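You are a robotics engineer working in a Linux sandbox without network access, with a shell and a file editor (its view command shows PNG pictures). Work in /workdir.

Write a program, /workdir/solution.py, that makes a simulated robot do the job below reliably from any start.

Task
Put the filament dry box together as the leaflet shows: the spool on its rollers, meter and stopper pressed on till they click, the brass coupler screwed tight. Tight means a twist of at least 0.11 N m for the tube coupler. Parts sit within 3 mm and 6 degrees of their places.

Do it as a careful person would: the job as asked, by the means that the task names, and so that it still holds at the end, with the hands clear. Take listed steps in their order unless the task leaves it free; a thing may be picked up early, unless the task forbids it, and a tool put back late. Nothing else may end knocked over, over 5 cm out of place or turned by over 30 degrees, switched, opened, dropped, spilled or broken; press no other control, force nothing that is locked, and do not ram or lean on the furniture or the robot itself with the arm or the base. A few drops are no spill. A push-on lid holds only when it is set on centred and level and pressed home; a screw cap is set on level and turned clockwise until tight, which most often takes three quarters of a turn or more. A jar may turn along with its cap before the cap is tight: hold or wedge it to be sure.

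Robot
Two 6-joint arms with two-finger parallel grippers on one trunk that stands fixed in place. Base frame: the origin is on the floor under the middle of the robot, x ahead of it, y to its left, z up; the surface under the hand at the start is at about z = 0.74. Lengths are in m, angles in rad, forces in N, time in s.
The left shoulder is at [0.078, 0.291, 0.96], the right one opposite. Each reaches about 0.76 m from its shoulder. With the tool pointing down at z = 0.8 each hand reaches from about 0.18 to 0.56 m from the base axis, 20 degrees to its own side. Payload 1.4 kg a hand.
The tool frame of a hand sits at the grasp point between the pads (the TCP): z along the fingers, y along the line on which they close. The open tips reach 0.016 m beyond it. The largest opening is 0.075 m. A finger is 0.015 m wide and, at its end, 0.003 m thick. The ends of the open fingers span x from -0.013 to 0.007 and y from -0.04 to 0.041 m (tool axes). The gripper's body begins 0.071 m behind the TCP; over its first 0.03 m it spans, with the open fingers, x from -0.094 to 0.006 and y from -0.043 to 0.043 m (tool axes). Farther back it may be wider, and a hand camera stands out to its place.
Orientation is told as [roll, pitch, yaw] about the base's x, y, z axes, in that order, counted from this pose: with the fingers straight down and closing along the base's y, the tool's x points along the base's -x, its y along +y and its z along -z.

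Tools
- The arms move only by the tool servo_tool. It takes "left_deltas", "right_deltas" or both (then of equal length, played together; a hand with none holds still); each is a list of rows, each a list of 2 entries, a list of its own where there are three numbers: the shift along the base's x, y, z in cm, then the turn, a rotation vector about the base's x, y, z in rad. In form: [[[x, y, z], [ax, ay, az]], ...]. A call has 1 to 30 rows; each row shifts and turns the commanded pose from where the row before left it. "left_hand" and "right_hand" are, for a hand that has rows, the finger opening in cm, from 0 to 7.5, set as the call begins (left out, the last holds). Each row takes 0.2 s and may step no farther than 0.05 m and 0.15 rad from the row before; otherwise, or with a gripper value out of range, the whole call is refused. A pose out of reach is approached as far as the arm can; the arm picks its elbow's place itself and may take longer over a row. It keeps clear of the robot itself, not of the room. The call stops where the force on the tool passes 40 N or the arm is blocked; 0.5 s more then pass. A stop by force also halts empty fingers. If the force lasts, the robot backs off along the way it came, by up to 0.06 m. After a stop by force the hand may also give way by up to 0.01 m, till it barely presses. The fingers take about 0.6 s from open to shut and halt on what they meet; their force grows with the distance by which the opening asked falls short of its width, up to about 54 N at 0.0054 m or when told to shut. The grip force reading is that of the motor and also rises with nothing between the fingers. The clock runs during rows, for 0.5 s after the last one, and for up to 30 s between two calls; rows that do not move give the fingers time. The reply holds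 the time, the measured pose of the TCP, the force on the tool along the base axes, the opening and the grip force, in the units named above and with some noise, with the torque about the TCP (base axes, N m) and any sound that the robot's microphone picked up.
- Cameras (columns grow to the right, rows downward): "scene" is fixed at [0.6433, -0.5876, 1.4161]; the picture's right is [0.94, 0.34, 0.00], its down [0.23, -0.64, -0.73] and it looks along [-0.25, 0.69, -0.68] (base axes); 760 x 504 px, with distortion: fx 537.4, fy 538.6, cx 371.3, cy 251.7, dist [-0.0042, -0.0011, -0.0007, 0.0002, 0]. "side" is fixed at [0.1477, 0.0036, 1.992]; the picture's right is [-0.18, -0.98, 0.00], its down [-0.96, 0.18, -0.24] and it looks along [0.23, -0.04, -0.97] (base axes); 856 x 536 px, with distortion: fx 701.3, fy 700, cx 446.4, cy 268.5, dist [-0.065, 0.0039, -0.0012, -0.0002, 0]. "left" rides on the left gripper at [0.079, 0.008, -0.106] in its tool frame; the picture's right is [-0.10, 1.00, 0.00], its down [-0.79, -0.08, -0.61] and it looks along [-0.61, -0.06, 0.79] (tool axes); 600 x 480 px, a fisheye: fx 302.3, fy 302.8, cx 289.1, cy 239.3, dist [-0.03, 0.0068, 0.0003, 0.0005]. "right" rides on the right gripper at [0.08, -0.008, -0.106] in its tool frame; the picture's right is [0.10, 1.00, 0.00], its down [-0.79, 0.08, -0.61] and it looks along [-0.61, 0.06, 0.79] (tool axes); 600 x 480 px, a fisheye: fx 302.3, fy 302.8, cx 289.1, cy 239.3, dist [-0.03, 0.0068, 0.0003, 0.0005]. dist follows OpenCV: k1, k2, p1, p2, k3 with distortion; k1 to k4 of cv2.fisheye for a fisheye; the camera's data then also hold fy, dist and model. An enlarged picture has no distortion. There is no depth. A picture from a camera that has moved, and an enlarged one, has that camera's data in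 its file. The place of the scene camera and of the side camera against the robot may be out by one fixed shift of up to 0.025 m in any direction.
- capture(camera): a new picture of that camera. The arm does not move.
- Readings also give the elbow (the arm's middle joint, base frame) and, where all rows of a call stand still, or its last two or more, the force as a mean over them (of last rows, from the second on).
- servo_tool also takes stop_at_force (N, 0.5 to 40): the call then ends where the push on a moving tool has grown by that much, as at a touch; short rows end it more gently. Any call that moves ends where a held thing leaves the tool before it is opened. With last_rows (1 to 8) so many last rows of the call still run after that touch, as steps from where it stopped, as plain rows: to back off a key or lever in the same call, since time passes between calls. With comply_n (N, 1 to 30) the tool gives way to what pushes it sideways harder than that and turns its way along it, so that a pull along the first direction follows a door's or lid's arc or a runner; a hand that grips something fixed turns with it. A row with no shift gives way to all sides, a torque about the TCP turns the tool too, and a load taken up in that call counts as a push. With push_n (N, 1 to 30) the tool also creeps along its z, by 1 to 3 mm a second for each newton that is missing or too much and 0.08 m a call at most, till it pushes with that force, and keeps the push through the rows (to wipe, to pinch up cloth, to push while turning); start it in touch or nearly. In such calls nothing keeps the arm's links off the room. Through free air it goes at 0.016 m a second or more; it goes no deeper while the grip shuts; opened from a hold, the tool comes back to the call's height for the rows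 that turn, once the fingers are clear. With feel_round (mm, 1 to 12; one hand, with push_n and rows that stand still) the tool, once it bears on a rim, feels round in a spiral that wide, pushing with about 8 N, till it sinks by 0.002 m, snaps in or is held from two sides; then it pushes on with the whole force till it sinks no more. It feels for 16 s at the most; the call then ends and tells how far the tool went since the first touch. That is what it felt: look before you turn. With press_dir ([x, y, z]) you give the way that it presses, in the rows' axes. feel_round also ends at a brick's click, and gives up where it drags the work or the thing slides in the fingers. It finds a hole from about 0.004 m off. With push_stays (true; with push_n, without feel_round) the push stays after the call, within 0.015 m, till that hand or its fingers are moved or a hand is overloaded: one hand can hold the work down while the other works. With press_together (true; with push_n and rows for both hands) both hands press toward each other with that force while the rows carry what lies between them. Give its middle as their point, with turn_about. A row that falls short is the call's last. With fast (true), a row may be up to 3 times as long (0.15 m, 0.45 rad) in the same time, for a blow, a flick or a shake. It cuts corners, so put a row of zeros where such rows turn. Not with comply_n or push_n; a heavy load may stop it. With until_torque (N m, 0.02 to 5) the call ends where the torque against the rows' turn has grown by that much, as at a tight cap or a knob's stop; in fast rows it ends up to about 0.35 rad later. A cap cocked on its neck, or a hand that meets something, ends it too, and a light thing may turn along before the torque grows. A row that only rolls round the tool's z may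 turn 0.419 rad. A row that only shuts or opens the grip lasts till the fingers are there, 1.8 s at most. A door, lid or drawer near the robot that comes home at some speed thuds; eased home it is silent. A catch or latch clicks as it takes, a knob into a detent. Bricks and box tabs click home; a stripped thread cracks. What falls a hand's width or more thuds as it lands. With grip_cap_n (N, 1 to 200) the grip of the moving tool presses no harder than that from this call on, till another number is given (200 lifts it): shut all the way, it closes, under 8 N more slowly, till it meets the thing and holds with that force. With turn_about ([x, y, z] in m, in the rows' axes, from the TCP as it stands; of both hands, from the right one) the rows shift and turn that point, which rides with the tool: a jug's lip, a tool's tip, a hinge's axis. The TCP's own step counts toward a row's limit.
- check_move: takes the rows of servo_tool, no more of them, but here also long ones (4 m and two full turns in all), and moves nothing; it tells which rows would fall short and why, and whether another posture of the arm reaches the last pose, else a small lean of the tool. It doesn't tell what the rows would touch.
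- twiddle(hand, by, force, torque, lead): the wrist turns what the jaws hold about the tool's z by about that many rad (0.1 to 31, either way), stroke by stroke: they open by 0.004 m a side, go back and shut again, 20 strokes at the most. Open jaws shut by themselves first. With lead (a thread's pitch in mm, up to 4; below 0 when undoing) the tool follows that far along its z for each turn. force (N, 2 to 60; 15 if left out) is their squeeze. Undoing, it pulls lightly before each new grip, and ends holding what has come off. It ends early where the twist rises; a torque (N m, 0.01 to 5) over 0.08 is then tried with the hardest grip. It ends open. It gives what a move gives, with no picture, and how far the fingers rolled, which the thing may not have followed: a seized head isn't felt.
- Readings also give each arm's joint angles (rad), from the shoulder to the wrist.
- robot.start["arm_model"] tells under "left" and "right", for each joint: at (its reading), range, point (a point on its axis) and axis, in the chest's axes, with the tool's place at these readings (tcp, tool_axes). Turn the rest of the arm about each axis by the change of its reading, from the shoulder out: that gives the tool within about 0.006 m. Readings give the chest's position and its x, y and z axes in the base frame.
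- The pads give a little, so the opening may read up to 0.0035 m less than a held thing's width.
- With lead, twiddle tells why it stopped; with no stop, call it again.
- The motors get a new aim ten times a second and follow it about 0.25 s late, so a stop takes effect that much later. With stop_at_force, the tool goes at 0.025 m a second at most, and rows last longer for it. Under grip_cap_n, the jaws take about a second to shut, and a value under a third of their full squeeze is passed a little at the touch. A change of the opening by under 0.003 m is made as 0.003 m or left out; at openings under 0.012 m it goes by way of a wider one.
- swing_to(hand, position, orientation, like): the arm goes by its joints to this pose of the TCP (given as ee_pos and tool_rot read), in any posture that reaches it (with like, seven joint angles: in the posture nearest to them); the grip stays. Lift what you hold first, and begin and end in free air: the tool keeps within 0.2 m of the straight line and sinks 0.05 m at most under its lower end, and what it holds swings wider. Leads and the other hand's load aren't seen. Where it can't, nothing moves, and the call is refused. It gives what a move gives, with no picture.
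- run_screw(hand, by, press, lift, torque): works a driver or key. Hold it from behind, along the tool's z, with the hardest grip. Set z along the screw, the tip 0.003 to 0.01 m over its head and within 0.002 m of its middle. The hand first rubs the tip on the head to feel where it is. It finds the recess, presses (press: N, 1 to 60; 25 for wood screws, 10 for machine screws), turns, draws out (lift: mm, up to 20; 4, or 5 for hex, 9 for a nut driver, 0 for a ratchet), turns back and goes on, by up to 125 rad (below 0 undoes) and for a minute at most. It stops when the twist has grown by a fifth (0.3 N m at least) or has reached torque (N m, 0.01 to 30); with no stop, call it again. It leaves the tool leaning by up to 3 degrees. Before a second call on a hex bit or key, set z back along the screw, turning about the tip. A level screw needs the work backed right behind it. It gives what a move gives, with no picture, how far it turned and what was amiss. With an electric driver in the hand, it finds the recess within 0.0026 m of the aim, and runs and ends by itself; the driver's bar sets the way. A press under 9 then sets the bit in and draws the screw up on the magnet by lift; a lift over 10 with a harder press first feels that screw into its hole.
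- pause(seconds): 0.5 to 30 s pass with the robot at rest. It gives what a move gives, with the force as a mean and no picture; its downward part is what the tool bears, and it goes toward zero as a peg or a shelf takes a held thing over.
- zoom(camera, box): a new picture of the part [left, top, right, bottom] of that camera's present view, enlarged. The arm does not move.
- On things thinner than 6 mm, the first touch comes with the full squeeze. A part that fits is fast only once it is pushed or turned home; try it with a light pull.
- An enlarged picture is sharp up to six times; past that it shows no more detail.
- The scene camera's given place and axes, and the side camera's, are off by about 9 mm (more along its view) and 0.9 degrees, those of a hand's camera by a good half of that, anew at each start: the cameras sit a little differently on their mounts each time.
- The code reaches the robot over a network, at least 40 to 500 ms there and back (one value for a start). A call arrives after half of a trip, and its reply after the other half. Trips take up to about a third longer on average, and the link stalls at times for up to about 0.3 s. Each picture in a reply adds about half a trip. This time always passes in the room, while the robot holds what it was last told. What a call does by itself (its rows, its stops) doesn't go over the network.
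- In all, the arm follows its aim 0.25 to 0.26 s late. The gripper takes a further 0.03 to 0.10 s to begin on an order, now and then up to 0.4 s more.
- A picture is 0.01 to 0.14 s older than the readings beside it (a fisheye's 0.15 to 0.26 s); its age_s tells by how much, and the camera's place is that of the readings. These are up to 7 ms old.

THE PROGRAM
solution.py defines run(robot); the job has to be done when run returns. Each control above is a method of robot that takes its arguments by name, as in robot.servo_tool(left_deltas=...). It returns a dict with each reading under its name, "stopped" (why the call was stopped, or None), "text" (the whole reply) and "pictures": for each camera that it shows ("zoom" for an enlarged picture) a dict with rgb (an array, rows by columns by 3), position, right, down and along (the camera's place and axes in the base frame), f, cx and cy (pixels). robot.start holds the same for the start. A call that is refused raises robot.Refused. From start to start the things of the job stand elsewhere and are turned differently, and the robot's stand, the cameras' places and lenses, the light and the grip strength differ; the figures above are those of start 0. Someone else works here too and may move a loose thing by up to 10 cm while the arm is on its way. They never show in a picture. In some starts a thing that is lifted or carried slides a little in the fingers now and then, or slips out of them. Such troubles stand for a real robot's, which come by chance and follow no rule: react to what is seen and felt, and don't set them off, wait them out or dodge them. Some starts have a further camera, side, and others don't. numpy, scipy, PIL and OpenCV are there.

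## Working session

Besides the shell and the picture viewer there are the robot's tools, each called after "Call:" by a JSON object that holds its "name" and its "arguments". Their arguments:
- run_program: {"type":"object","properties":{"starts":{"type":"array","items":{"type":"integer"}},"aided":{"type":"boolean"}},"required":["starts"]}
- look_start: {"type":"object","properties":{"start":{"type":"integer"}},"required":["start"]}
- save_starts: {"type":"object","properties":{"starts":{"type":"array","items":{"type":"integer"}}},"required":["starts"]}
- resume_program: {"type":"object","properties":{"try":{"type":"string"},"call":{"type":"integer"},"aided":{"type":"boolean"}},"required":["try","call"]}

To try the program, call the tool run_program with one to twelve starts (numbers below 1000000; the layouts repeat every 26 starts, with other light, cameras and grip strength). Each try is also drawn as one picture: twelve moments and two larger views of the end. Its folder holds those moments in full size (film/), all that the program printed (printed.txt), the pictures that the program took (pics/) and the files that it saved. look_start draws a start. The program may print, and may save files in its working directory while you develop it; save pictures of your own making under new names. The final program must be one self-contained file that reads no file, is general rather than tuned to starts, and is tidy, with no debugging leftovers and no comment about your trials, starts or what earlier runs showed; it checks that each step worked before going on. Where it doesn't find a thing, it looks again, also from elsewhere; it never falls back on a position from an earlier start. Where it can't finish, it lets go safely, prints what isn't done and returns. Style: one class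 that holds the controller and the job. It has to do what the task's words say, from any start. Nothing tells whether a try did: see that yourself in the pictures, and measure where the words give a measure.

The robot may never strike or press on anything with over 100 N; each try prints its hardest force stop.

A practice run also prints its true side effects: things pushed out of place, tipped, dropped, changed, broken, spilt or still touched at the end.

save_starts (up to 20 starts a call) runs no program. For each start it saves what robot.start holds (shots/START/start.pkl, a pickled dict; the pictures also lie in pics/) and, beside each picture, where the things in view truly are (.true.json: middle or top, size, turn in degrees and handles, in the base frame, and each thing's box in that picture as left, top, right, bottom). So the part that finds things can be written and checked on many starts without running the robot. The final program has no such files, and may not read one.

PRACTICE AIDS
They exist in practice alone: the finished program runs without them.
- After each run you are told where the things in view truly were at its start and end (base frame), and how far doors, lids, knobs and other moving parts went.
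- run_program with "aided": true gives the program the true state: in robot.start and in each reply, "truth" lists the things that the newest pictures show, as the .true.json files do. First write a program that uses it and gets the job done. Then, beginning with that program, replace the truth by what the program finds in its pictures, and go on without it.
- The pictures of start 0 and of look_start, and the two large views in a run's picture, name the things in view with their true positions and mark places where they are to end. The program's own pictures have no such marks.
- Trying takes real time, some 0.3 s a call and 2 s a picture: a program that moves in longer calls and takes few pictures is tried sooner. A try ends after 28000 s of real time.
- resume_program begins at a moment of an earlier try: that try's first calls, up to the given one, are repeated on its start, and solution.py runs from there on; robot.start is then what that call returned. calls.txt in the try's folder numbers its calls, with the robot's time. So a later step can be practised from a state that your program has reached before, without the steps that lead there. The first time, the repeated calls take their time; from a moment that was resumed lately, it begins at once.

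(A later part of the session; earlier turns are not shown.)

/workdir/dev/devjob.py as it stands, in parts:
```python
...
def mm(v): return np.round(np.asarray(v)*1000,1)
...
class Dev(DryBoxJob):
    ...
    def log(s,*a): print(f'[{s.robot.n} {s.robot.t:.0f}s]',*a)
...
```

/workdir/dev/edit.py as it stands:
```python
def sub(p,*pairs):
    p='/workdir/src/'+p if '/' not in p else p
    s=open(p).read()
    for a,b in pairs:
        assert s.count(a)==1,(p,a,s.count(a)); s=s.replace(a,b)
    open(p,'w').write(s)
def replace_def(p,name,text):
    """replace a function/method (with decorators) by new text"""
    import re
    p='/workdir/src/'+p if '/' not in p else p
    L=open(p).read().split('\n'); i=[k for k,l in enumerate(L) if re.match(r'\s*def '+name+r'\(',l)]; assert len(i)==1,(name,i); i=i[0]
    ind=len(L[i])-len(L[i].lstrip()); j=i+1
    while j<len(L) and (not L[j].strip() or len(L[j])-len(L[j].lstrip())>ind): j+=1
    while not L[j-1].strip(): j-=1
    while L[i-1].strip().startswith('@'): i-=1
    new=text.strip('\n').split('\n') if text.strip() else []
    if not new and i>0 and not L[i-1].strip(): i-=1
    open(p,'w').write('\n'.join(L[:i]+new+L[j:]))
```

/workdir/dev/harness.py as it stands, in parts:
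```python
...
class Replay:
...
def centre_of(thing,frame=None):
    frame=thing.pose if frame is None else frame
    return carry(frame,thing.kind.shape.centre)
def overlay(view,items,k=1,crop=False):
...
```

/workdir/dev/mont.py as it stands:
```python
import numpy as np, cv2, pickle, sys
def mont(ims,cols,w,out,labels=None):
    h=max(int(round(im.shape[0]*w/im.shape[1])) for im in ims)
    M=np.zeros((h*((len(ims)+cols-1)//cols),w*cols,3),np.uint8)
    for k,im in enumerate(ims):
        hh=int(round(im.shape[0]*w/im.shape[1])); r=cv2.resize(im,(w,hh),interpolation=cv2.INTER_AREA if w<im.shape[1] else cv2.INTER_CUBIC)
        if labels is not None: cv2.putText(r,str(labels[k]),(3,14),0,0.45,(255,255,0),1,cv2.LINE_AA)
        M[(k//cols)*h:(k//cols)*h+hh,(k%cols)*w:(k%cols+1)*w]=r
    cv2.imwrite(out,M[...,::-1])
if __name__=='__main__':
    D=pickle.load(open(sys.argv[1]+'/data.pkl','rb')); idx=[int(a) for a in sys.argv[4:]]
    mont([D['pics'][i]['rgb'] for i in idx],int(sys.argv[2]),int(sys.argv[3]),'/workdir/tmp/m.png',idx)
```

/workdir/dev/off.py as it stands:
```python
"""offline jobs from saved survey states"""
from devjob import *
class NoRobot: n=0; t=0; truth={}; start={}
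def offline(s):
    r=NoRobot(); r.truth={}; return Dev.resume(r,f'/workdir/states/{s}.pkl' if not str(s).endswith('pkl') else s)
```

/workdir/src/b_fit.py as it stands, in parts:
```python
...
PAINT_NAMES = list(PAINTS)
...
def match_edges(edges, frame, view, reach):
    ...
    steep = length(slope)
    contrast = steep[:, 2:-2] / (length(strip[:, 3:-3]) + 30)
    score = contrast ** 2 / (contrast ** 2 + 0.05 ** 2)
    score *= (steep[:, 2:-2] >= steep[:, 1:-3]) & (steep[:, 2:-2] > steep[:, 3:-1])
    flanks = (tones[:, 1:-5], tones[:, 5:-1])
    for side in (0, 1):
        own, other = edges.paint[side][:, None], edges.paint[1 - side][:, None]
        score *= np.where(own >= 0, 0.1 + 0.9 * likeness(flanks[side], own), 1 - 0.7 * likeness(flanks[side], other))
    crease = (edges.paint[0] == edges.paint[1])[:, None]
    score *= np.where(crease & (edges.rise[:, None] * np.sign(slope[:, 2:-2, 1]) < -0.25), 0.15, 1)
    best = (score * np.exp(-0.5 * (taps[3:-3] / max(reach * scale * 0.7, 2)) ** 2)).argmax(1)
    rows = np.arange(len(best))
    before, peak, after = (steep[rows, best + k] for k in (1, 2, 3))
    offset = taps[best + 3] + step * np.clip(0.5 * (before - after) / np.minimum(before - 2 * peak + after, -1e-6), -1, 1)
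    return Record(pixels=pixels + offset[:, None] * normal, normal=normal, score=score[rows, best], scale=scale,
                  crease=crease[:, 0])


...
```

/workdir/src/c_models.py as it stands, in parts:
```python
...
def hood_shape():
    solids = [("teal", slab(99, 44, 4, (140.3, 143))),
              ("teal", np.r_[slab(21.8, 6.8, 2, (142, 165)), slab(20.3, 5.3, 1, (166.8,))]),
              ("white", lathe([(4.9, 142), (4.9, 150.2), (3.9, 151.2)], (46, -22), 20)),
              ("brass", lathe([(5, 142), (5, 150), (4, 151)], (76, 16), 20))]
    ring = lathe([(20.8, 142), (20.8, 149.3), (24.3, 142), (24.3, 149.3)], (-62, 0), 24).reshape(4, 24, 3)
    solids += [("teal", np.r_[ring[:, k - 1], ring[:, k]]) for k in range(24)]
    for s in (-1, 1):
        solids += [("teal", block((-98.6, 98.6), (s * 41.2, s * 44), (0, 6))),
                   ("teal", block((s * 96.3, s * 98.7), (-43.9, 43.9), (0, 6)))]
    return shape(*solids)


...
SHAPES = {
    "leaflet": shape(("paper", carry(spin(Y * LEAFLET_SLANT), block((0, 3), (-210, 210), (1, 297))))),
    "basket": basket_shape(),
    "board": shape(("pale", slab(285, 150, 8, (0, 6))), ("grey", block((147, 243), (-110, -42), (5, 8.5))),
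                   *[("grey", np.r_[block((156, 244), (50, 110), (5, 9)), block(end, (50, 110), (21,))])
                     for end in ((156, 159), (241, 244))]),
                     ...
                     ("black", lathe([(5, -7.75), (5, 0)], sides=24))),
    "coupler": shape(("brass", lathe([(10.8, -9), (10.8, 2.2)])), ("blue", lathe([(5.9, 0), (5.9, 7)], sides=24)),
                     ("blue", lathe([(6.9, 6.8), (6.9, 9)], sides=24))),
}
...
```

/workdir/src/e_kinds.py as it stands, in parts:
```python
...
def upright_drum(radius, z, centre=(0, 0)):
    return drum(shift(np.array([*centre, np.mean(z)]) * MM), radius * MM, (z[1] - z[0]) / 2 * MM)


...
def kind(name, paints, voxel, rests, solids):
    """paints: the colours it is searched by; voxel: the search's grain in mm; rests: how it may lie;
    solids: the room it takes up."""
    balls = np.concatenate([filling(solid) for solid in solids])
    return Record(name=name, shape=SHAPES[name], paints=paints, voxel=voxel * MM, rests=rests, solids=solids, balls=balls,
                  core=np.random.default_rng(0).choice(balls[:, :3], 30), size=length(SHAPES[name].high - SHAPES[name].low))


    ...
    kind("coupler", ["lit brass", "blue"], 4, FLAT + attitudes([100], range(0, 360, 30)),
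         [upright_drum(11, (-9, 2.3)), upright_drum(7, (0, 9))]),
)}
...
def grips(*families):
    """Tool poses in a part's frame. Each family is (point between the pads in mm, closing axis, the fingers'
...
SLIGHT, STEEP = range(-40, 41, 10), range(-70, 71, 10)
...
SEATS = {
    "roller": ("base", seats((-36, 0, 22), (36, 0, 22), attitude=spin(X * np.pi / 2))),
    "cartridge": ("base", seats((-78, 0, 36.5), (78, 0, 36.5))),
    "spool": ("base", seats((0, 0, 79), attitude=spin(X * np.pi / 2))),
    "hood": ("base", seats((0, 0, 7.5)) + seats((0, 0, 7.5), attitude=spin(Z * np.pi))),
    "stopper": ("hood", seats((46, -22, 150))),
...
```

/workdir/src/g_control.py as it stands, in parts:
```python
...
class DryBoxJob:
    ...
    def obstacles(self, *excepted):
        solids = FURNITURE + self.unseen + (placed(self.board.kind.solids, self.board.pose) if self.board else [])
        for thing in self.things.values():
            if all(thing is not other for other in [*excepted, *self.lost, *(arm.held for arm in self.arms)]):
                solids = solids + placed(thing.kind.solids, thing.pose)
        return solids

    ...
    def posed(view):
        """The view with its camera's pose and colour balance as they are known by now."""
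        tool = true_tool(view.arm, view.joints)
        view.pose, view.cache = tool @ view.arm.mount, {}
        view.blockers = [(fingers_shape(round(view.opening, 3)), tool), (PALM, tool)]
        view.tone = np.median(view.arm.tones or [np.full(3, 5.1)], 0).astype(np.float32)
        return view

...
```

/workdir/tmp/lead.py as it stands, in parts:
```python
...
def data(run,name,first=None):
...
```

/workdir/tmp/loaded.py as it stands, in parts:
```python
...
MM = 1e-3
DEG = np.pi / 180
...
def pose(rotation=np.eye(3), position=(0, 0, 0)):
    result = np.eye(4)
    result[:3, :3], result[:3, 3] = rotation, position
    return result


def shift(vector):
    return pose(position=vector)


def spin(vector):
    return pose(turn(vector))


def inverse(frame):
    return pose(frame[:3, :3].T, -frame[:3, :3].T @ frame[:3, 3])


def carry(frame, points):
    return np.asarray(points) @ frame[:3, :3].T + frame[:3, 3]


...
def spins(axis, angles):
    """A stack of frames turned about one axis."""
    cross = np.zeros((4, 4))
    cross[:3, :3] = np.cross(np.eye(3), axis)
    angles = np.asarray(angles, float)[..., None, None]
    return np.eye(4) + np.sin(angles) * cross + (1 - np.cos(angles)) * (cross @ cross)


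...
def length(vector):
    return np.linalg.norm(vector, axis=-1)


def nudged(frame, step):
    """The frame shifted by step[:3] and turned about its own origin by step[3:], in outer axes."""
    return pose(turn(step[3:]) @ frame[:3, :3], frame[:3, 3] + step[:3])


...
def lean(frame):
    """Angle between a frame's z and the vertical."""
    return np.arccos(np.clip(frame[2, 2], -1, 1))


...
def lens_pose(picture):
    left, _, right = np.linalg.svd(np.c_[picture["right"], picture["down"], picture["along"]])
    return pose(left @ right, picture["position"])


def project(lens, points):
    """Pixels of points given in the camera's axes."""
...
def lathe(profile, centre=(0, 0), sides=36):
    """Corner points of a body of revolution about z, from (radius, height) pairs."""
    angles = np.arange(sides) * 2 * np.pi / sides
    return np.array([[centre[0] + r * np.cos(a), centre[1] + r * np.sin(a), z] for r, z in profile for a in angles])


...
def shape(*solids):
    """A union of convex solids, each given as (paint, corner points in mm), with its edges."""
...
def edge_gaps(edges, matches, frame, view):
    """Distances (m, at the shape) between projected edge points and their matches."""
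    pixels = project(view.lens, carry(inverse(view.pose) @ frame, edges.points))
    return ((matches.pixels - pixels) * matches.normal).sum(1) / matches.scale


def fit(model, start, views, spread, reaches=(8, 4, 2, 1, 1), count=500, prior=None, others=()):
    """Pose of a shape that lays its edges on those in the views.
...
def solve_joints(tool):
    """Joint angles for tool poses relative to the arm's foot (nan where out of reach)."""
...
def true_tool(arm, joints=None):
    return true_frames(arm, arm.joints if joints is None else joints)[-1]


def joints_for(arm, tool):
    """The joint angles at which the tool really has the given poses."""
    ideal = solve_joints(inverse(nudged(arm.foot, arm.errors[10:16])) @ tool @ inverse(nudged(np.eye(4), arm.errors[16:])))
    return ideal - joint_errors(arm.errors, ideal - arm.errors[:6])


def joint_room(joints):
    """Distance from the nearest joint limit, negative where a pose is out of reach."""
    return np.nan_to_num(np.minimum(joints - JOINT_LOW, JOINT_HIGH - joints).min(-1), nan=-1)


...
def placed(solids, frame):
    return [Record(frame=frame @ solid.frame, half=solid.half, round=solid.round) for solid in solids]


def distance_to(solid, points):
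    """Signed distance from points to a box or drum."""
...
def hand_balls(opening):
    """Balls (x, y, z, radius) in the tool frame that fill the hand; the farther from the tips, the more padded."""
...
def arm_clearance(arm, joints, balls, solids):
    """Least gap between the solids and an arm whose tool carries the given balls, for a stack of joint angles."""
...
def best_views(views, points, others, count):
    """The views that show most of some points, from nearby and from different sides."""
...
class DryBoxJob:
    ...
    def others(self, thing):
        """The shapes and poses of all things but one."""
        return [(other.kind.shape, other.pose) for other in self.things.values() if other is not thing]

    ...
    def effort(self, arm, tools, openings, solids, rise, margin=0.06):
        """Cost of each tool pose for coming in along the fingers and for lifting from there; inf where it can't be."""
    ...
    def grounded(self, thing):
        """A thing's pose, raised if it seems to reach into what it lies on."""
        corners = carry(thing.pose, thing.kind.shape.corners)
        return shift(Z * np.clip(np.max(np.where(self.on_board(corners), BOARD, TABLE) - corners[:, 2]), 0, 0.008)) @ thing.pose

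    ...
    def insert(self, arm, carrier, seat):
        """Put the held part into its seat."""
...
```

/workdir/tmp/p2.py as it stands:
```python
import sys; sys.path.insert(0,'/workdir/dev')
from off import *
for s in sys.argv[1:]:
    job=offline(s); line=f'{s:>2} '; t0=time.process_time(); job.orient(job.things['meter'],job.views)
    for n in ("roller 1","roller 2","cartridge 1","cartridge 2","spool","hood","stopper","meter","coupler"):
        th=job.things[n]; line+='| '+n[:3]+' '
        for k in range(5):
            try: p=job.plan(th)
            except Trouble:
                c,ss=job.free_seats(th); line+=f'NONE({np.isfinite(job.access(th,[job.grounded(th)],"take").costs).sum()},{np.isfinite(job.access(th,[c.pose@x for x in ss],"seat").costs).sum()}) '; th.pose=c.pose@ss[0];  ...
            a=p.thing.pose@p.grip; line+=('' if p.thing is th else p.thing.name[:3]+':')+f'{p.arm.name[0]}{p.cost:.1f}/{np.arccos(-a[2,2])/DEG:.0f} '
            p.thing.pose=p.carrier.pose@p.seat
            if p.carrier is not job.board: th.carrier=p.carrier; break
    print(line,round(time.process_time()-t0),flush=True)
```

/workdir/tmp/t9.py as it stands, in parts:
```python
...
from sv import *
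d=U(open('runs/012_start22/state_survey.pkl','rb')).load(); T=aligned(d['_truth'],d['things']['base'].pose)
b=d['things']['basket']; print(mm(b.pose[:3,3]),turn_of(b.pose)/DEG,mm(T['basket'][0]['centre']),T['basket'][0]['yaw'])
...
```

View /workdir/tmp/m.png

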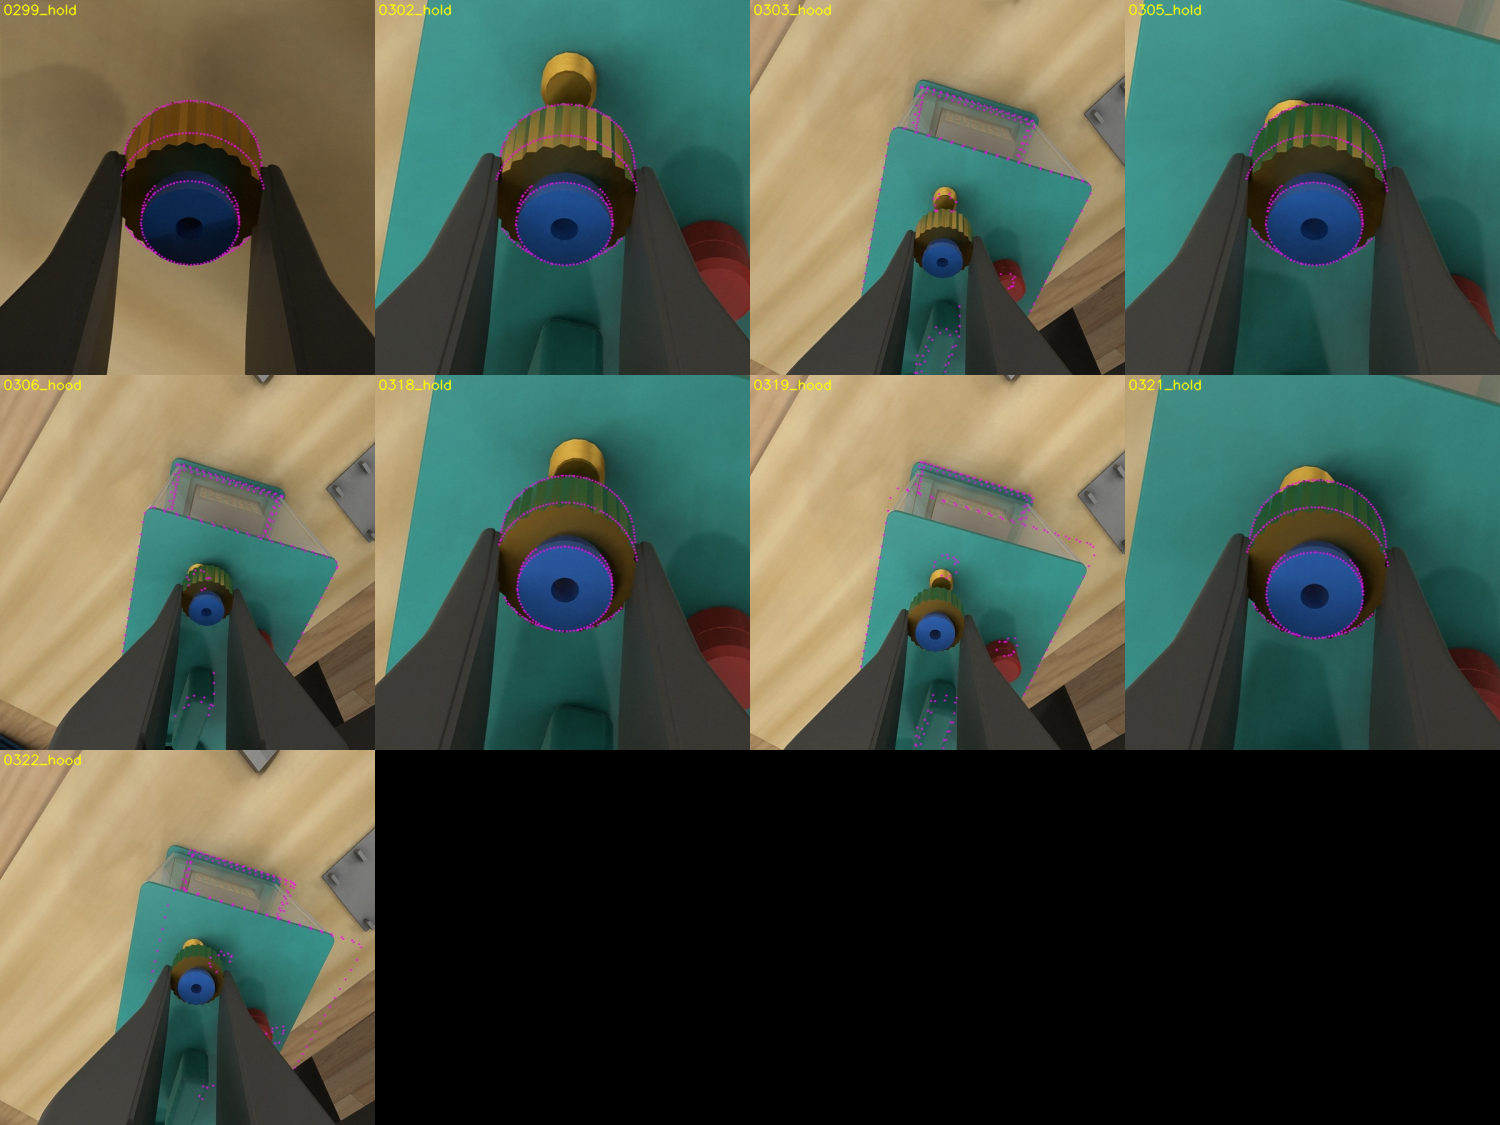

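```bash
cd /workdir; cat > dev/views.py <<'E'
"""rebuild hand views of a recorded run offline: V=RunViews(run); V.view(call)"""
from off import *
class RunViews:
    def __init__(s,run,state='state_end.pkl'):
        s.job=offline(f'{run}/{state}'); s.R=Replay(run); s.log=s.R.log; s.file={}; fs=list(s.R.files)
        for i,(n,k,r) in enumerate(s.log):
            if not isinstance(r,str) and r.get('pictures'): s.file[i+1]=fs.pop(0)
    def truth(s,i,name):
        for j in range(i-1,-1,-1):
            T=[t for t in s.log[j][2].get('truth',[]) if NAMES.get(t['name'])==name] if not isinstance(s.log[j][2],str) else []
            if T: return [(t['centre'],t['yaw'],t['tilt']) for t in T]
    def view(s,i):
        n,k,r=s.log[i-1]; arm=s.job.arms[k['camera']=='right']; p=dict(list(r['pictures'].values())[0])
        p['rgb']=cv2.imread(s.file[i])[...,::-1].copy()
        op=[x[2][arm.name+'_opening'] for x in s.log[:i] if not isinstance(x[2],str) and arm.name+'_opening' in x[2]][-1]
        joints=solve_joints(inverse(arm.foot)@lens_pose(p)@inverse(arm.reported_mount))
        lens=arm.lens if n=='capture' else {key:p[key] for key in('f','cx','cy')}
        return s.job.posed(Record(rgb=p['rgb'],lens=lens,arm=arm,joints=joints,opening=op))
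E
cat > tmp/c1.py <<'E'
import sys; sys.path.insert(0,'/workdir/dev')
from views import *
V=RunViews('runs/022_start12'); ims=[]
for i in (291,294,299,302,318,321):
    v=V.view(i); print(i,V.truth(i,'coupler'),lean(true_tool(v.arm,v.joints)@spin(X*np.pi))/DEG)
    ims.append(cv2.resize(np.clip(v.rgb[120:480,120:480].astype(float)*1.5,0,255).astype(np.uint8),None,fx=1.4,fy=1.4,interpolation=cv2.INTER_CUBIC))
mont(ims,3,500,'tmp/m.png',list('abcdef'))
E
python3 tmp/c1.py; ls runs/020_start22/pics | wc -l
```

```text
291 [([0.296, -0.011, 0.755], 180.0, 0)] 2.9656463071713643
294 [([0.296, -0.011, 0.755], 180.0, 0)] 0.8956839970901194
299 [([0.295, -0.011, 0.782], 180.0, 0)] 1.032196058444086
302 [([0.429, -0.21, 0.931], -87.0, 6)] 4.056454369089147
318 [([0.431, -0.209, 0.928], -105.0, 2)] 3.7995989678403848
321 [([0.429, -0.211, 0.918], -105.0, 2)] 7.819026836319465
0ls: cannot access 'runs/020_start22/pics': No such file or directory
```

View /workdir/tmp/m.png

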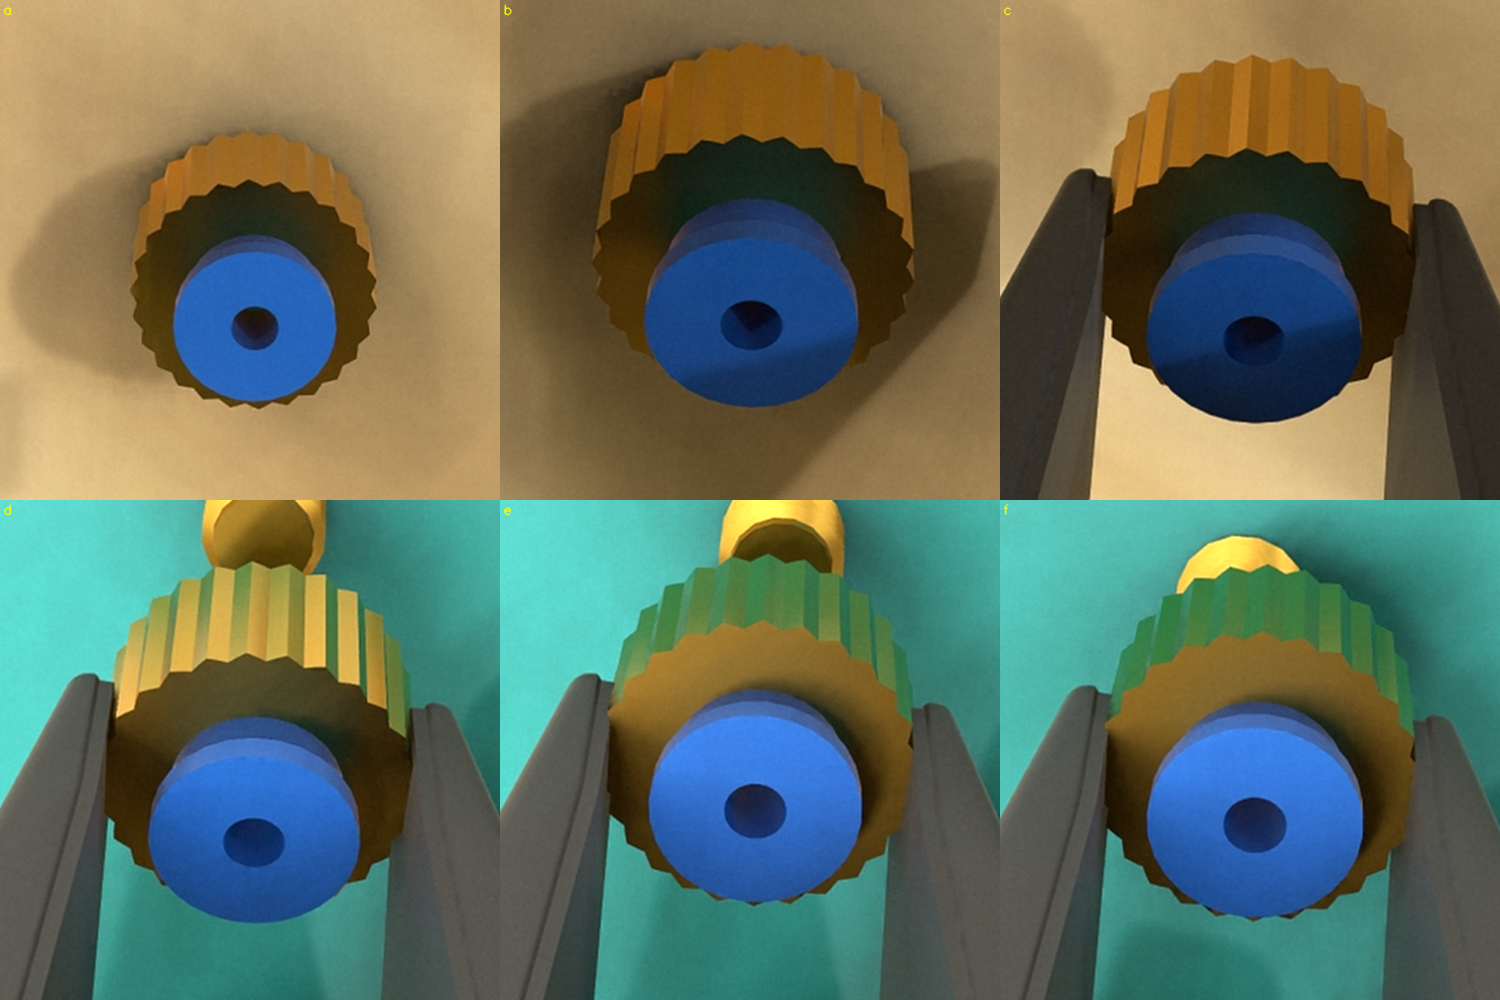

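```bash
cd /workdir; cat > tmp/c2.py <<'E'
import sys; sys.path.insert(0,'/workdir/dev')
from views import *
import harness
from scipy.optimize import least_squares
V=RunViews('runs/022_start12'); ids=(291,294,299,302,305,318,321); vs=[V.view(i) for i in ids]
def build(p):
    rb,zb,rc,zc,rt,rh=p
    return shape(("brass",lathe([(rb,-9),(rb,zb)])),("any",lathe([(rb-.02,zb-1),(rb-.02,zb+.02)])),("blue",lathe([(rc,0),(rc,7.5)],sides=36)),("blue",lathe([(rt,zc),(rt,9)],sides=36)),("any",lathe([(rh,8),(rh,9.02)],sides=24)))
p=np.array([10.8,2.6,5.9,7,6.9,2.0]); M=build(p); poses=[]
for i,v in zip(ids,vs):
    c=np.array(V.truth(i,'coupler')[0][0]); best=None
    for k in range(14):
        g=nudged(shift(c),np.random.default_rng(k).normal(size=6)*np.repeat([.004,.05],3))
        f=harness._fit(M,g,[v],[.006]*3+[.15]*3,(6,4,2,1,.7,.5),600) if hasattr(harness,'_fit') else fit(M,g,[v],[.006]*3+[.15]*3,(6,4,2,1,.7,.5),600)
        if best is None or f.support>best.support: best=f
    poses.append(best.pose); print(i,round(best.support,2),mm(best.pose[:3,3]-c),lean(best.pose)/DEG,V.truth(i,'coupler')[0][2])
for it in range(4):
    M=build(p); data=[]
    for k,(v,P0) in enumerate(zip(vs,poses)):
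        f=fit(M,P0,[v],[.006]*3+[.15]*3,(1,.7,.5),900); poses[k]=f.pose; data.append(f.found[0])
    def res(x):
        out=[]; C=build(x[:6]).corners
        for k,(e,m,v,sg) in enumerate(data):
            pts=C[M.ends[e.edge,0]]*(1-e.share)+C[M.ends[e.edge,1]]*e.share; F=nudged(poses[k],x[6+6*k:12+6*k]*1e-3)
            out.append(edge_gaps(Record(points=pts),m,F,v)/MM*np.sqrt(m.score))
            if k<3: out.append(F[:2,2]*100)
        return np.concatenate(out+[x[6:]*.001])
    r=least_squares(res,np.r_[p,np.zeros(6*len(vs))],loss='cauchy',f_scale=.2,diff_step=None,x_scale=1,max_nfev=8); p=r.x[:6]; print(p.round(2).tolist())
    poses=[nudged(P,r.x[6+6*k:12+6*k]*1e-3) for k,P in enumerate(poses)]
M=build(p)
for i,v,P in zip(ids,vs,poses):
    f=fit(M,P,[v],[.006]*3+[.15]*3,(2,1,.7,.5),600); print(i,round(f.support,2),mm(f.pose[:3,3]-V.truth(i,'coupler')[0][0]),round(lean(f.pose)/DEG,1),V.truth(i,'coupler')[0][2])
mont([overlay(v,[(M,P)],1,True) for v,P in zip(vs,poses)],4,375,'tmp/m.png',list(map(str,ids)))
E
time python3 tmp/c2.py
```

```text
291 0.62 [-5.  -1.9 -0.2] 0.17093580208497877 0
294 0.62 [-6.5 -0.5 -0.9] 1.2159208435788564 0
299 0.66 [-5.3 -0.4  0.9] 1.0435190359617146 0
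302 0.74 [-2.6 -2.3 -1.3] 5.7603365081572155 6
305 0.74 [-2.5 -2.9 -0.7] 6.573662352000605 7
318 0.66 [-3.4 -0.9 -1. ] 3.5052752716820477 2
321 0.68 [-3.4 -1.  -0.6] 1.2642432771362824 2
[10.72, 2.93, 5.69, 7.1, 7.02, 2.05]
[10.68, 3.0, -29.3, 6.95, 7.0, 2.04]
[10.68, 3.0, -29.13, 6.95, 6.96, 2.03]
[10.68, 3.0, -29.05, 6.95, 6.94, 2.03]
291 0.08 [-5.4 -2.4  0.8] 0.3 0
294 0.1 [-7.2 -0.9 -0. ] 0.5 0
299 0.07 [-6.3 -2.   1.2] 2.8 0
302 0.09 [-2.4 -2.7 -0.5] 4.9 6
305 0.09 [-2.2 -3.4  0.3] 5.7 7
318 0.12 [-3.  -1.4  0.1] 3.4 2
321 0.12 [-2.8 -1.5  0.7] 1.4 2
real	0m17.544s
user	0m17.190s
sys	0m0.289s
```

View /workdir/tmp/m.png

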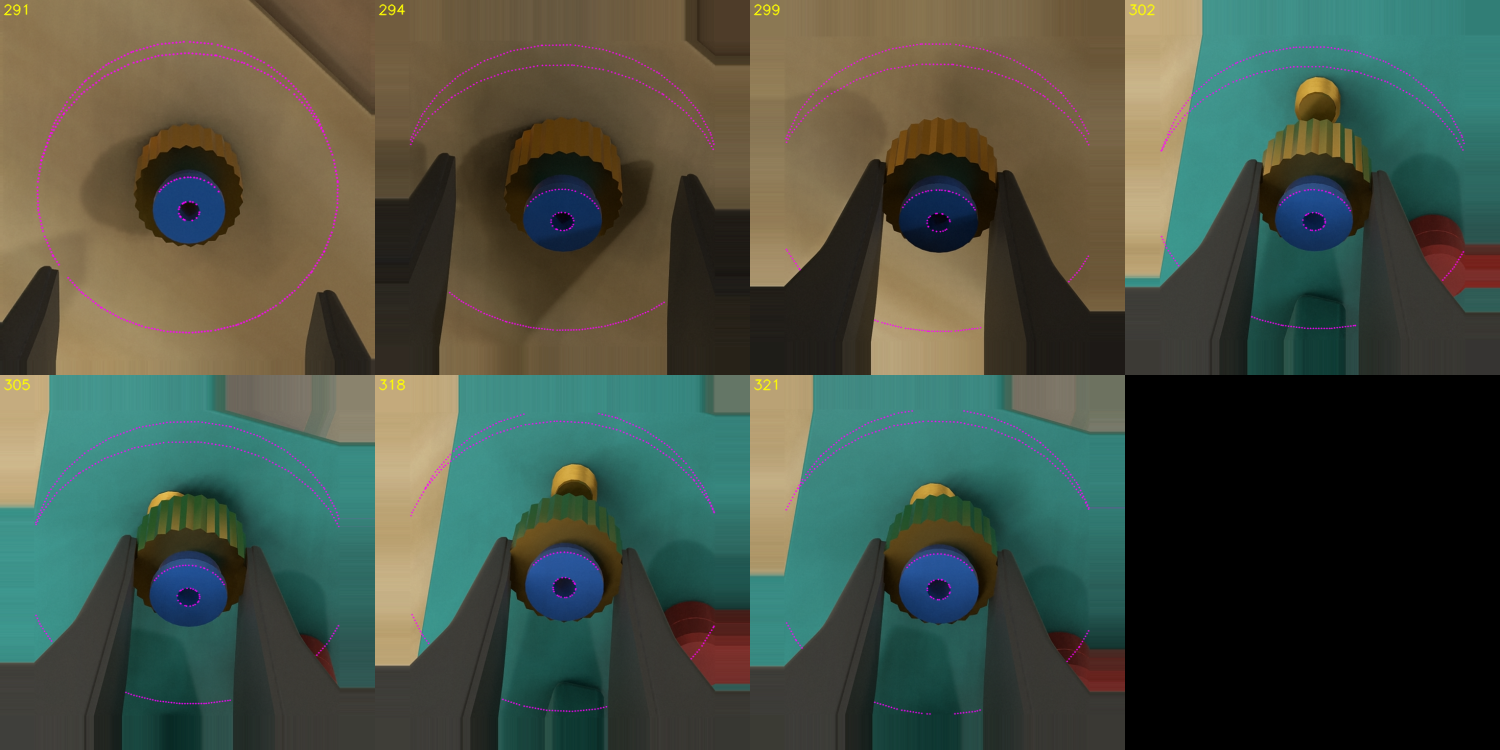

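```bash
cd /workdir; cp -r src bak/src_s7a; python3 - <<'E'
import sys; sys.path.insert(0,'dev')
from edit import *
sub('c_models.py',('''    "coupler": shape(("brass", lathe([(10.8, -9), (10.8, 2.2)])), ("blue", lathe([(5.9, 0), (5.9, 7)], sides=24)),
                     ("blue", lathe([(6.9, 6.8), (6.9, 9)], sides=24))),''','''    "coupler": shape(("brass", lathe([(10.7, -9), (10.7, 3)])), ("blue", lathe([(6, 3), (6, 7.5)])),
                     ("blue", lathe([(7, 7), (7, 9)])), ("any", lathe([(2, 8), (2, 9.02)], sides=24))),'''),
('[(4.9, 142), (4.9, 150.2), (3.9, 151.2)]','[(4.9, 143), (4.9, 150.2), (3.9, 151.2)]'),('[(5, 142), (5, 150), (4, 151)]','[(5, 143), (5, 150), (4, 151)]'))
sub('e_kinds.py',('upright_drum(11, (-9, 2.3))','upright_drum(11, (-9, 3))'))
sub('b_fit.py',('''    crease = (edges.paint[0] == edges.paint[1])[:, None]
    score *= np.where(crease & (''','''    matt_crease = ((edges.paint[0] == edges.paint[1]) & (edges.paint[0] != PAINT_NAMES.index("brass")))[:, None]
    score *= np.where(matt_crease & ('''),(''', score=score[rows, best], scale=scale,
                  crease=crease[:, 0])''',', score=score[rows, best], scale=scale)'))
E
grep -n "crease" src/*.py dev/*.py | grep -v b_fit
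cat > tmp/c3.py <<'E'
import sys; sys.path.insert(0,'/workdir/dev')
from views import *
V=RunViews('runs/022_start12','state_survey.pkl'); job=V.job; M=SHAPES['coupler']
for i in (291,294,299,302,305,318,321):
    v=V.view(i); c=np.array(V.truth(i,'coupler')[0][0]); o=[]
    for k in range(6):
        g=nudged(shift(c-[.003,.001,0]),np.random.default_rng(k).normal(size=6)*np.repeat([.002,.07],3))
        f=fit(M,g,[v],[.003]*3+[.1]*3,(6,4,2,1,.7,.5),600); o.append((round(f.support,2),round(lean(f.pose)/DEG,1),mm(f.pose[2,3]-c[2])))
    print(i,V.truth(i,'coupler')[0][2],o)
arm=job.arms[1]; v=V.view(321); T=true_tool(arm,V.view(322).joints)
h=job.things['hood']; h.pose=job.things['base'].pose@SEATS['hood'][1][0]
if length((h.pose@SEATS['coupler'][1][0])[:2,3]-[.43,-.213])>.02: h.pose=h.pose@spin(Z*np.pi)
for n in('stopper','meter','coupler'): job.things[n].pose=h.pose@SEATS[n][1][0]
c=job.things['coupler']; ax=shift(c.pose[:3,3])
for pitch in (-30,-20,-10,0,10,20):
    k=list(STEEP).index(pitch); tools=ax@spins(Z,np.arange(0,360,10)*DEG)@c.kind.grips.tools[k]
    e=job.effort(arm,tools,np.full(36,.029),job.obstacles(c),.005,.03); q=joints_for(arm,tools)
    print(pitch,''.join('#' if np.isfinite(x) else '.' for x in e),''.join('#' if x>.03 else '.' for x in joint_room(q)),''.join('#' if x>-.002 else '.' for x in arm_clearance(arm,np.nan_to_num(q),hand_balls(.029),job.obstacles(c))))
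E
python3 tmp/c3.py
```

```text
291 0 [(np.float32(0.67), np.float64(0.6), np.float64(0.6)), (np.float32(0.68), np.float64(0.6), np.float64(0.5)), (np.float32(0.68), np.float64(0.7), np.float64(0.5)), (np.float32(0.68), np.float64(0.6), np.float64(0.6)), (np.float32(0.67), np.float64(0.6), np.float64(0.7)), (np.float32(0.67), np.float64(0.6), np.float64(0.6))]
294 0 [(np.float32(0.56), np.float64(0.8), np.float64(-0.3)), (np.float32(0.56), np.float64(0.8), np.float64(-0.3)), (np.float32(0.55), np.float64(0.8), np.float64(-0.4)), (np.float32(0.08), np.float64(3.0), np.float64(0.4)), (np.float32(0.56), np.float64(0.7), np.float64(-0.3)), (np.float32(0.56), np.float64(0.8), np.float64(-0.3))]
299 0 [(np.float32(0.57), np.float64(0.7), np.float64(1.6)), (np.float32(0.57), np.float64(0.7), np.float64(1.5)), (np.float32(0.57), np.float64(0.6), np.float64(1.5)), (np.float32(0.06), np.float64(4.1), np.float64(-0.4)), (np.float32(0.56), np.float64(0.5), np.float64(1.6)), (np.float32(0.57), np.float64(0.7), np.float64(1.6))]
302 6 [(np.float32(0.63), np.float64(5.5), np.float64(-0.7)), (np.float32(0.63), np.float64(5.6), np.float64(-0.7)), (np.float32(0.63), np.float64(5.6), np.float64(-0.7)), (np.float32(0.65), np.float64(5.6), np.float64(-0.6)), (np.float32(0.63), np.float64(5.6), np.float64(-0.6)), (np.float32(0.63), np.float64(5.5), np.float64(-0.7))]
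305 7 [(np.float32(0.65), np.float64(6.3), np.float64(-0.2)), (np.float32(0.64), np.float64(6.4), np.float64(-0.2)), (np.float32(0.65), np.float64(6.4), np.float64(-0.3)), (np.float32(0.65), np.float64(6.4), np.float64(-0.1)), (np.float32(0.64), np.float64(6.3), np.float64(-0.2)), (np.float32(0.64), np.float64(6.2), np.float64(-0.2))]
318 2 [(np.float32(0.59), np.float64(2.8), np.float64(-0.5)), (np.float32(0.59), np.float64(2.9), np.float64(-0.5)), (np.float32(0.58), np.float64(2.8), np.float64(-0.5)), (np.float32(0.59), np.float64(2.9), np.float64(-0.4)), (np.float32(0.6), np.float64(2.8), np.float64(-0.4)), (np.float32(0.59), np.float64(2.9), np.float64(-0.6))]
321 2 [(np.float32(0.61), np.float64(1.7), np.float64(0.1)), (np.float32(0.61), np.float64(1.8), np.float64(0.0)), (np.float32(0.6), np.float64(1.8), np.float64(0.0)), (np.float32(0.63), np.float64(1.8), np.float64(0.1)), (np.float32(0.61), np.float64(1.7), np.float64(0.1)), (np.float32(0.61), np.float64(1.7), np.float64(-0.1))]
-30 ###########.................######## #############..............######### ####################################
-20 ############...............######### #############..............######### ####################################
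-10 ##############............########## ##############............########## ####################################
0 ##############............########## ##############............########## ####################################
10 ........######...........######..... ....###########..........########### ####################################
20 ..........#####..........#####...... ........#######..........#######.... ####################################
```

```bash
cd /workdir; cat dev/plot.py; cp runs/022_start5/state_survey.pkl states/5.pkl; cp runs/022_start12/state_survey.pkl states/12.pkl; (python3 tmp/p2.py 0 1 2 3 4 5 8 > tmp/o1.txt 2>&1 &) ; python3 tmp/p2.py 9 12 13 14 16 21 22 23 > tmp/o2.txt 2>&1; sleep 5; cat tmp/o1.txt tmp/o2.txt
```

```text
import cv2,numpy as np
class Plot:
    def __init__(s,title,xl,yl,gx,gy,w=250,h=250):
        s.im=np.full((h,w,3),255,np.uint8); s.xl,s.yl,s.w,s.h=xl,yl,w,h
        for x in np.arange(np.ceil(xl[0]/gx)*gx,xl[1],gx): cv2.line(s.im,s.p(x,yl[0]),s.p(x,yl[1]),(150,)*3 if abs(x)<1e-9 else (225,)*3)
        for y in np.arange(np.ceil(yl[0]/gy)*gy,yl[1],gy): cv2.line(s.im,s.p(xl[0],y),s.p(xl[1],y),(150,)*3 if abs(y)<1e-9 else (225,)*3)
        cv2.rectangle(s.im,(0,0),(w-1,h-1),(0,0,0)); cv2.putText(s.im,f'{title} g{gx}/{gy}',(3,12),0,.4,(0,0,0),1,cv2.LINE_AA)
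    def p(s,x,y): return int((x-s.xl[0])/(s.xl[1]-s.xl[0])*s.w),int(s.h-(y-s.yl[0])/(s.yl[1]-s.yl[0])*s.h)
    def dot(s,x,y,c='k',r=2): cv2.circle(s.im,s.p(x,y),r,dict(r=(0,0,220),g=(0,160,0),b=(220,0,0),k=(0,0,0),m=(200,0,200),c=(180,180,0))[c],-1)
def save(rows,f='/workdir/tmp/m.png'): cv2.imwrite(f,np.vstack([np.hstack([p.im for p in r]) for r in rows]))
 0 | rol r0.4/10 | rol r0.5/11 | car r1.6/52 | car r0.8/31 | spo r0.2/5 | hoo l1.5/51 | sto NONE(0,15) | met r0.6/25 | cou l0.8/29  1
/workdir/tmp/p2.py:11: RuntimeWarning: invalid value encountered in arccos
  a=p.thing.pose@p.grip; line+=('' if p.thing is th else p.thing.name[:3]+':')+f'{p.arm.name[0]}{p.cost:.1f}/{np.arccos(-a[2,2])/DEG:.0f} '
 1 | rol r0.8/21 | rol r0.6/8 | car r0.6/29 | car l7.9/22 r4.3/40 l0.0/nan | spo r0.1/1 | hoo l0.7/34 | sto l0.6/18 | met l0.8/30 | cou l0.2/10  5
 2 | rol r0.3/16 | rol r0.9/18 | car r0.5/16 | car l3.7/40 l0.2/20 | spo r0.5/5 | hoo l1.4/49 | sto l0.9/30 | met r0.6/20 | cou l0.7/19  3
 3 | rol r0.9/14 | rol NONE(0,15) | car l0.1/11 | car l0.8/31 | spo NONE(0,28) | hoo l1.0/40 | sto l0.9/29 | met r3.0/29 l0.3/10 | cou l4.4/7 l2.0/40  9
 4 | rol r0.4/18 | rol r0.8/20 | car l0.1/9 | car l2.3/39 | spo r0.5/13 | hoo l1.0/40 | sto l0.6/19 | met l1.5/31 | cou l1.2/37  1
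 5 | rol r0.7/6 | rol l2.7/11 | car r0.1/1 | car l2.3/40 | spo r0.2/3 | hoo l0.7/35 | sto l0.3/0 | met l0.7/30 | cou l1.1/37  2
 8 | rol r0.5/25 | rol r2.7/13 r0.1/10 | car r0.3/19 | car NONE(0,31) | spo r0.0/1 | hoo l1.0/41 | sto NONE(0,23) | met l4.6/22 r1.1/20 | cou l3.3/30 r0.4/10  7
 9 | rol r1.5/20 | rol r2.2/32 | car r0.8/30 | car hoo:l4.5/15 r4.8/50 l1.1/20 | spo NONE(0,14) | hoo l1.5/50 | sto l1.1/39 | met r1.4/41 | cou l1.2/37  9
12 | rol r0.2/7 | rol r0.0/1 | car r0.0/1 | car r0.5/19 | spo r0.0/2 | hoo r0.7/31 | sto r0.4/0 | met r0.8/27 | cou r0.5/3  1
13 | rol l1.0/16 | rol r0.5/15 | car hoo:l0.0/1 hoo:l0.0/0 hoo:l0.0/0 hoo:l0.0/0 hoo:l0.0/0 | car l0.5/20 | spo r0.3/5 | hoo l0.4/25 | sto l0.2/3 | met l0.7/19 | cou car:l4.7/2 l5.3/29  21
14 | rol r0.8/20 | rol r0.3/17 | car l0.1/9 | car r0.7/31 | spo r0.1/1 | hoo l0.7/33 | sto r1.3/22 | met NONE(0,198) | cou l1.1/30  2
16 | rol r0.1/1 | rol r0.1/15 | car r0.0/2 | car r0.6/30 | spo NONE(0,15) | hoo r1.3/40 | sto NONE(0,16) | met NONE(0,86) | cou r0.3/9  4
21 | rol r0.2/14 | rol r0.2/6 | car r0.2/19 | car r1.9/20 | spo r0.0/1 | hoo r1.1/35 | sto r1.0/22 | met l0.8/32 | cou r3.5/29 r0.4/10  2
22 | rol r0.2/4 | rol r0.9/31 | car r0.2/11 | car r0.3/20 | spo r0.0/3 | hoo r1.5/30 | sto r0.3/10 | met r0.2/2 | cou r0.9/32  1
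23 | rol r1.0/11 | rol r4.1/38 r0.1/0 | car hoo:l0.0/0 hoo:l0.0/0 hoo:l0.0/0 hoo:l0.0/0 hoo:l0.0/0 | car r0.1/9 | spo r0.0/0 | hoo l1.0/40 | sto NONE(0,23) | met car:l4.4/2 NONE(1,165) | cou r1.2/22  25
```

```bash
cd /workdir; ls shots/0 shots/0/pics; cat > tmp/d1.py <<'E'
import sys; sys.path.insert(0,'/workdir/dev')
from off import *
ims=[];names=[]
for a in sys.argv[1:]:
    s,n=a.split(':'); n=n.replace('_',' '); job=offline(s); th=job.things[n]
    vs=best_views(job.views,carry(th.pose,th.kind.core),job.others(th),1)
    v=vs[0]; im=overlay(v,[(th.kind.shape,th.pose)],3); c=(project(v.lens,carry(inverse(v.pose),centre_of(th)))+.5)*3
    h=int(3*302*(.075+th.kind.size/2)/length(centre_of(th)-v.pose[:3,3]))
    ims.append(cv2.getRectSubPix(im,(2*h,2*h),(float(c[0]),float(c[1])))); names.append(a)
    print(a,mm(th.pose[:3,3]).round(),'z',th.pose[:3,2].round(2).tolist(),'near:',end=' ')
    b=np.c_[carry(th.pose,th.kind.balls[:,:3])]
    for o in [*job.things.values(),job.board]:
        if o is not th:
            d=min((distance_to(s,b)-th.kind.balls[:,3]).min() for s in placed(o.kind.solids[o is job.board:],o.pose))
            if d<.06: print(o.name,round(d*1000),end='; ')
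    g=th.kind.grips; T=((job.grounded(th)@th.kind.turns)[None]@g.tools[:,None]).reshape(-1,4,4); op=np.repeat(np.minimum(g.widths+SPARE,OPEN),len(th.kind.turns))
    print('| reach',[int(np.isfinite(job.effort(a_,T,op,[],.03)).sum()) for a_ in job.arms],'floor',[int(np.isfinite(job.effort(a_,T,op,job.obstacles(*job.things.values()),.03)).sum()) for a_ in job.arms],'all',[int(np.isfinite(job.effort(a_,T,op,job.obstacles(th),.03)).sum()) for a_ in job.arms])
mont(ims,4,375,'/workdir/tmp/m.png',names)
E
python3 tmp/d1.py 0:stopper 3:roller_2 8:cartridge_2 8:stopper 13:cartridge_1 14:meter 16:stopper 16:meter 23:cartridge_1 23:stopper 23:meter 3:spool 9:spool 16:spool 1:cartridge_2 9:cartridge_2
```

```text
shots/0:
pics
start.pkl

shots/0/pics:
000_left.json
000_left.png
000_left.true.json
000_right.json
000_right.png
000_right.true.json
000_scene.json
000_scene.png
000_scene.true.json
000_side.json
000_side.png
000_side.true.json
0:stopper [576. -63. 754.] z [-0.01, 0.02, 1.0] near: base 38; cartridge 2 31; | reach [41, 77] floor [7, 29] all [0, 5]
3:roller_2 [ 370. -300.  756.] z [0.64, 0.75, 0.18] near: spool 1; basket 51; roller 1 46; board 36; | reach [305, 467] floor [4, 162] all [0, 0]
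8:cartridge_2 [ 542. -182.  762.] z [0.85, -0.1, 0.51] near: leaflet -2; board 39; | reach [8, 8] floor [0, 2] all [0, 0]
8:stopper [186.  32. 750.] z [0.96, 0.27, -0.08] near: | reach [50, 18] floor [0, 0] all [0, 0]
13:cartridge_1 [283. 290. 774.] z [0.02, 0.02, 1.0] near: hood 19; board 48; | reach [54, 10] floor [23, 1] all [0, 0]
14:meter [192. 223. 754.] z [-0.21, -0.02, 0.98] near: | reach [94, 75] floor [0, 0] all [0, 0]
16:stopper [592. -46. 749.] z [-1.0, 0.02, 0.02] near: leaflet 26; | reach [105, 93] floor [0, 2] all [0, 1]
16:meter [ 558. -155.  755.] z [0.01, 0.01, 1.0] near: base 25; leaflet 35; | reach [0, 78] floor [0, 73] all [0, 63]
23:cartridge_1 [223. 109. 776.] z [0.04, -0.01, 1.0] near: coupler 52; | reach [54, 35] floor [11, 4] all [0, 0]
23:stopper [ 185. -206.  748.] z [0.99, 0.01, -0.11] near: board 45; | reach [28, 53] floor [0, 0] all [0, 0]
23:meter [221.  -1. 754.] z [0.03, -0.0, 1.0] near: | reach [189, 191] floor [19, 19] all [7, 6]
3:spool [ 441. -316.  792.] z [-0.01, 0.55, 0.83] near: basket -1; roller 1 51; roller 2 2; board 38; | reach [0, 75] floor [0, 63] all [0, 0]
9:spool [ 587. -329.  794.] z [0.01, 0.62, 0.78] near: basket -6; board 38; | reach [0, 76] floor [0, 74] all [0, 0]
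16:spool [ 552. -436.  795.] z [0.01, 0.63, 0.77] near: basket -2; board 35; | reach [0, 67] floor [0, 61] all [0, 0]
1:cartridge_2 [217. -51. 754.] z [0.97, 0.22, -0.04] near: coupler 56; | reach [29, 31] floor [3, 3] all [1, 1]
9:cartridge_2 [659. -67. 773.] z [-0.01, 0.01, 1.0] near: base 26; leaflet 13; | reach [2, 7] floor [0, 4] all [0, 3]
```

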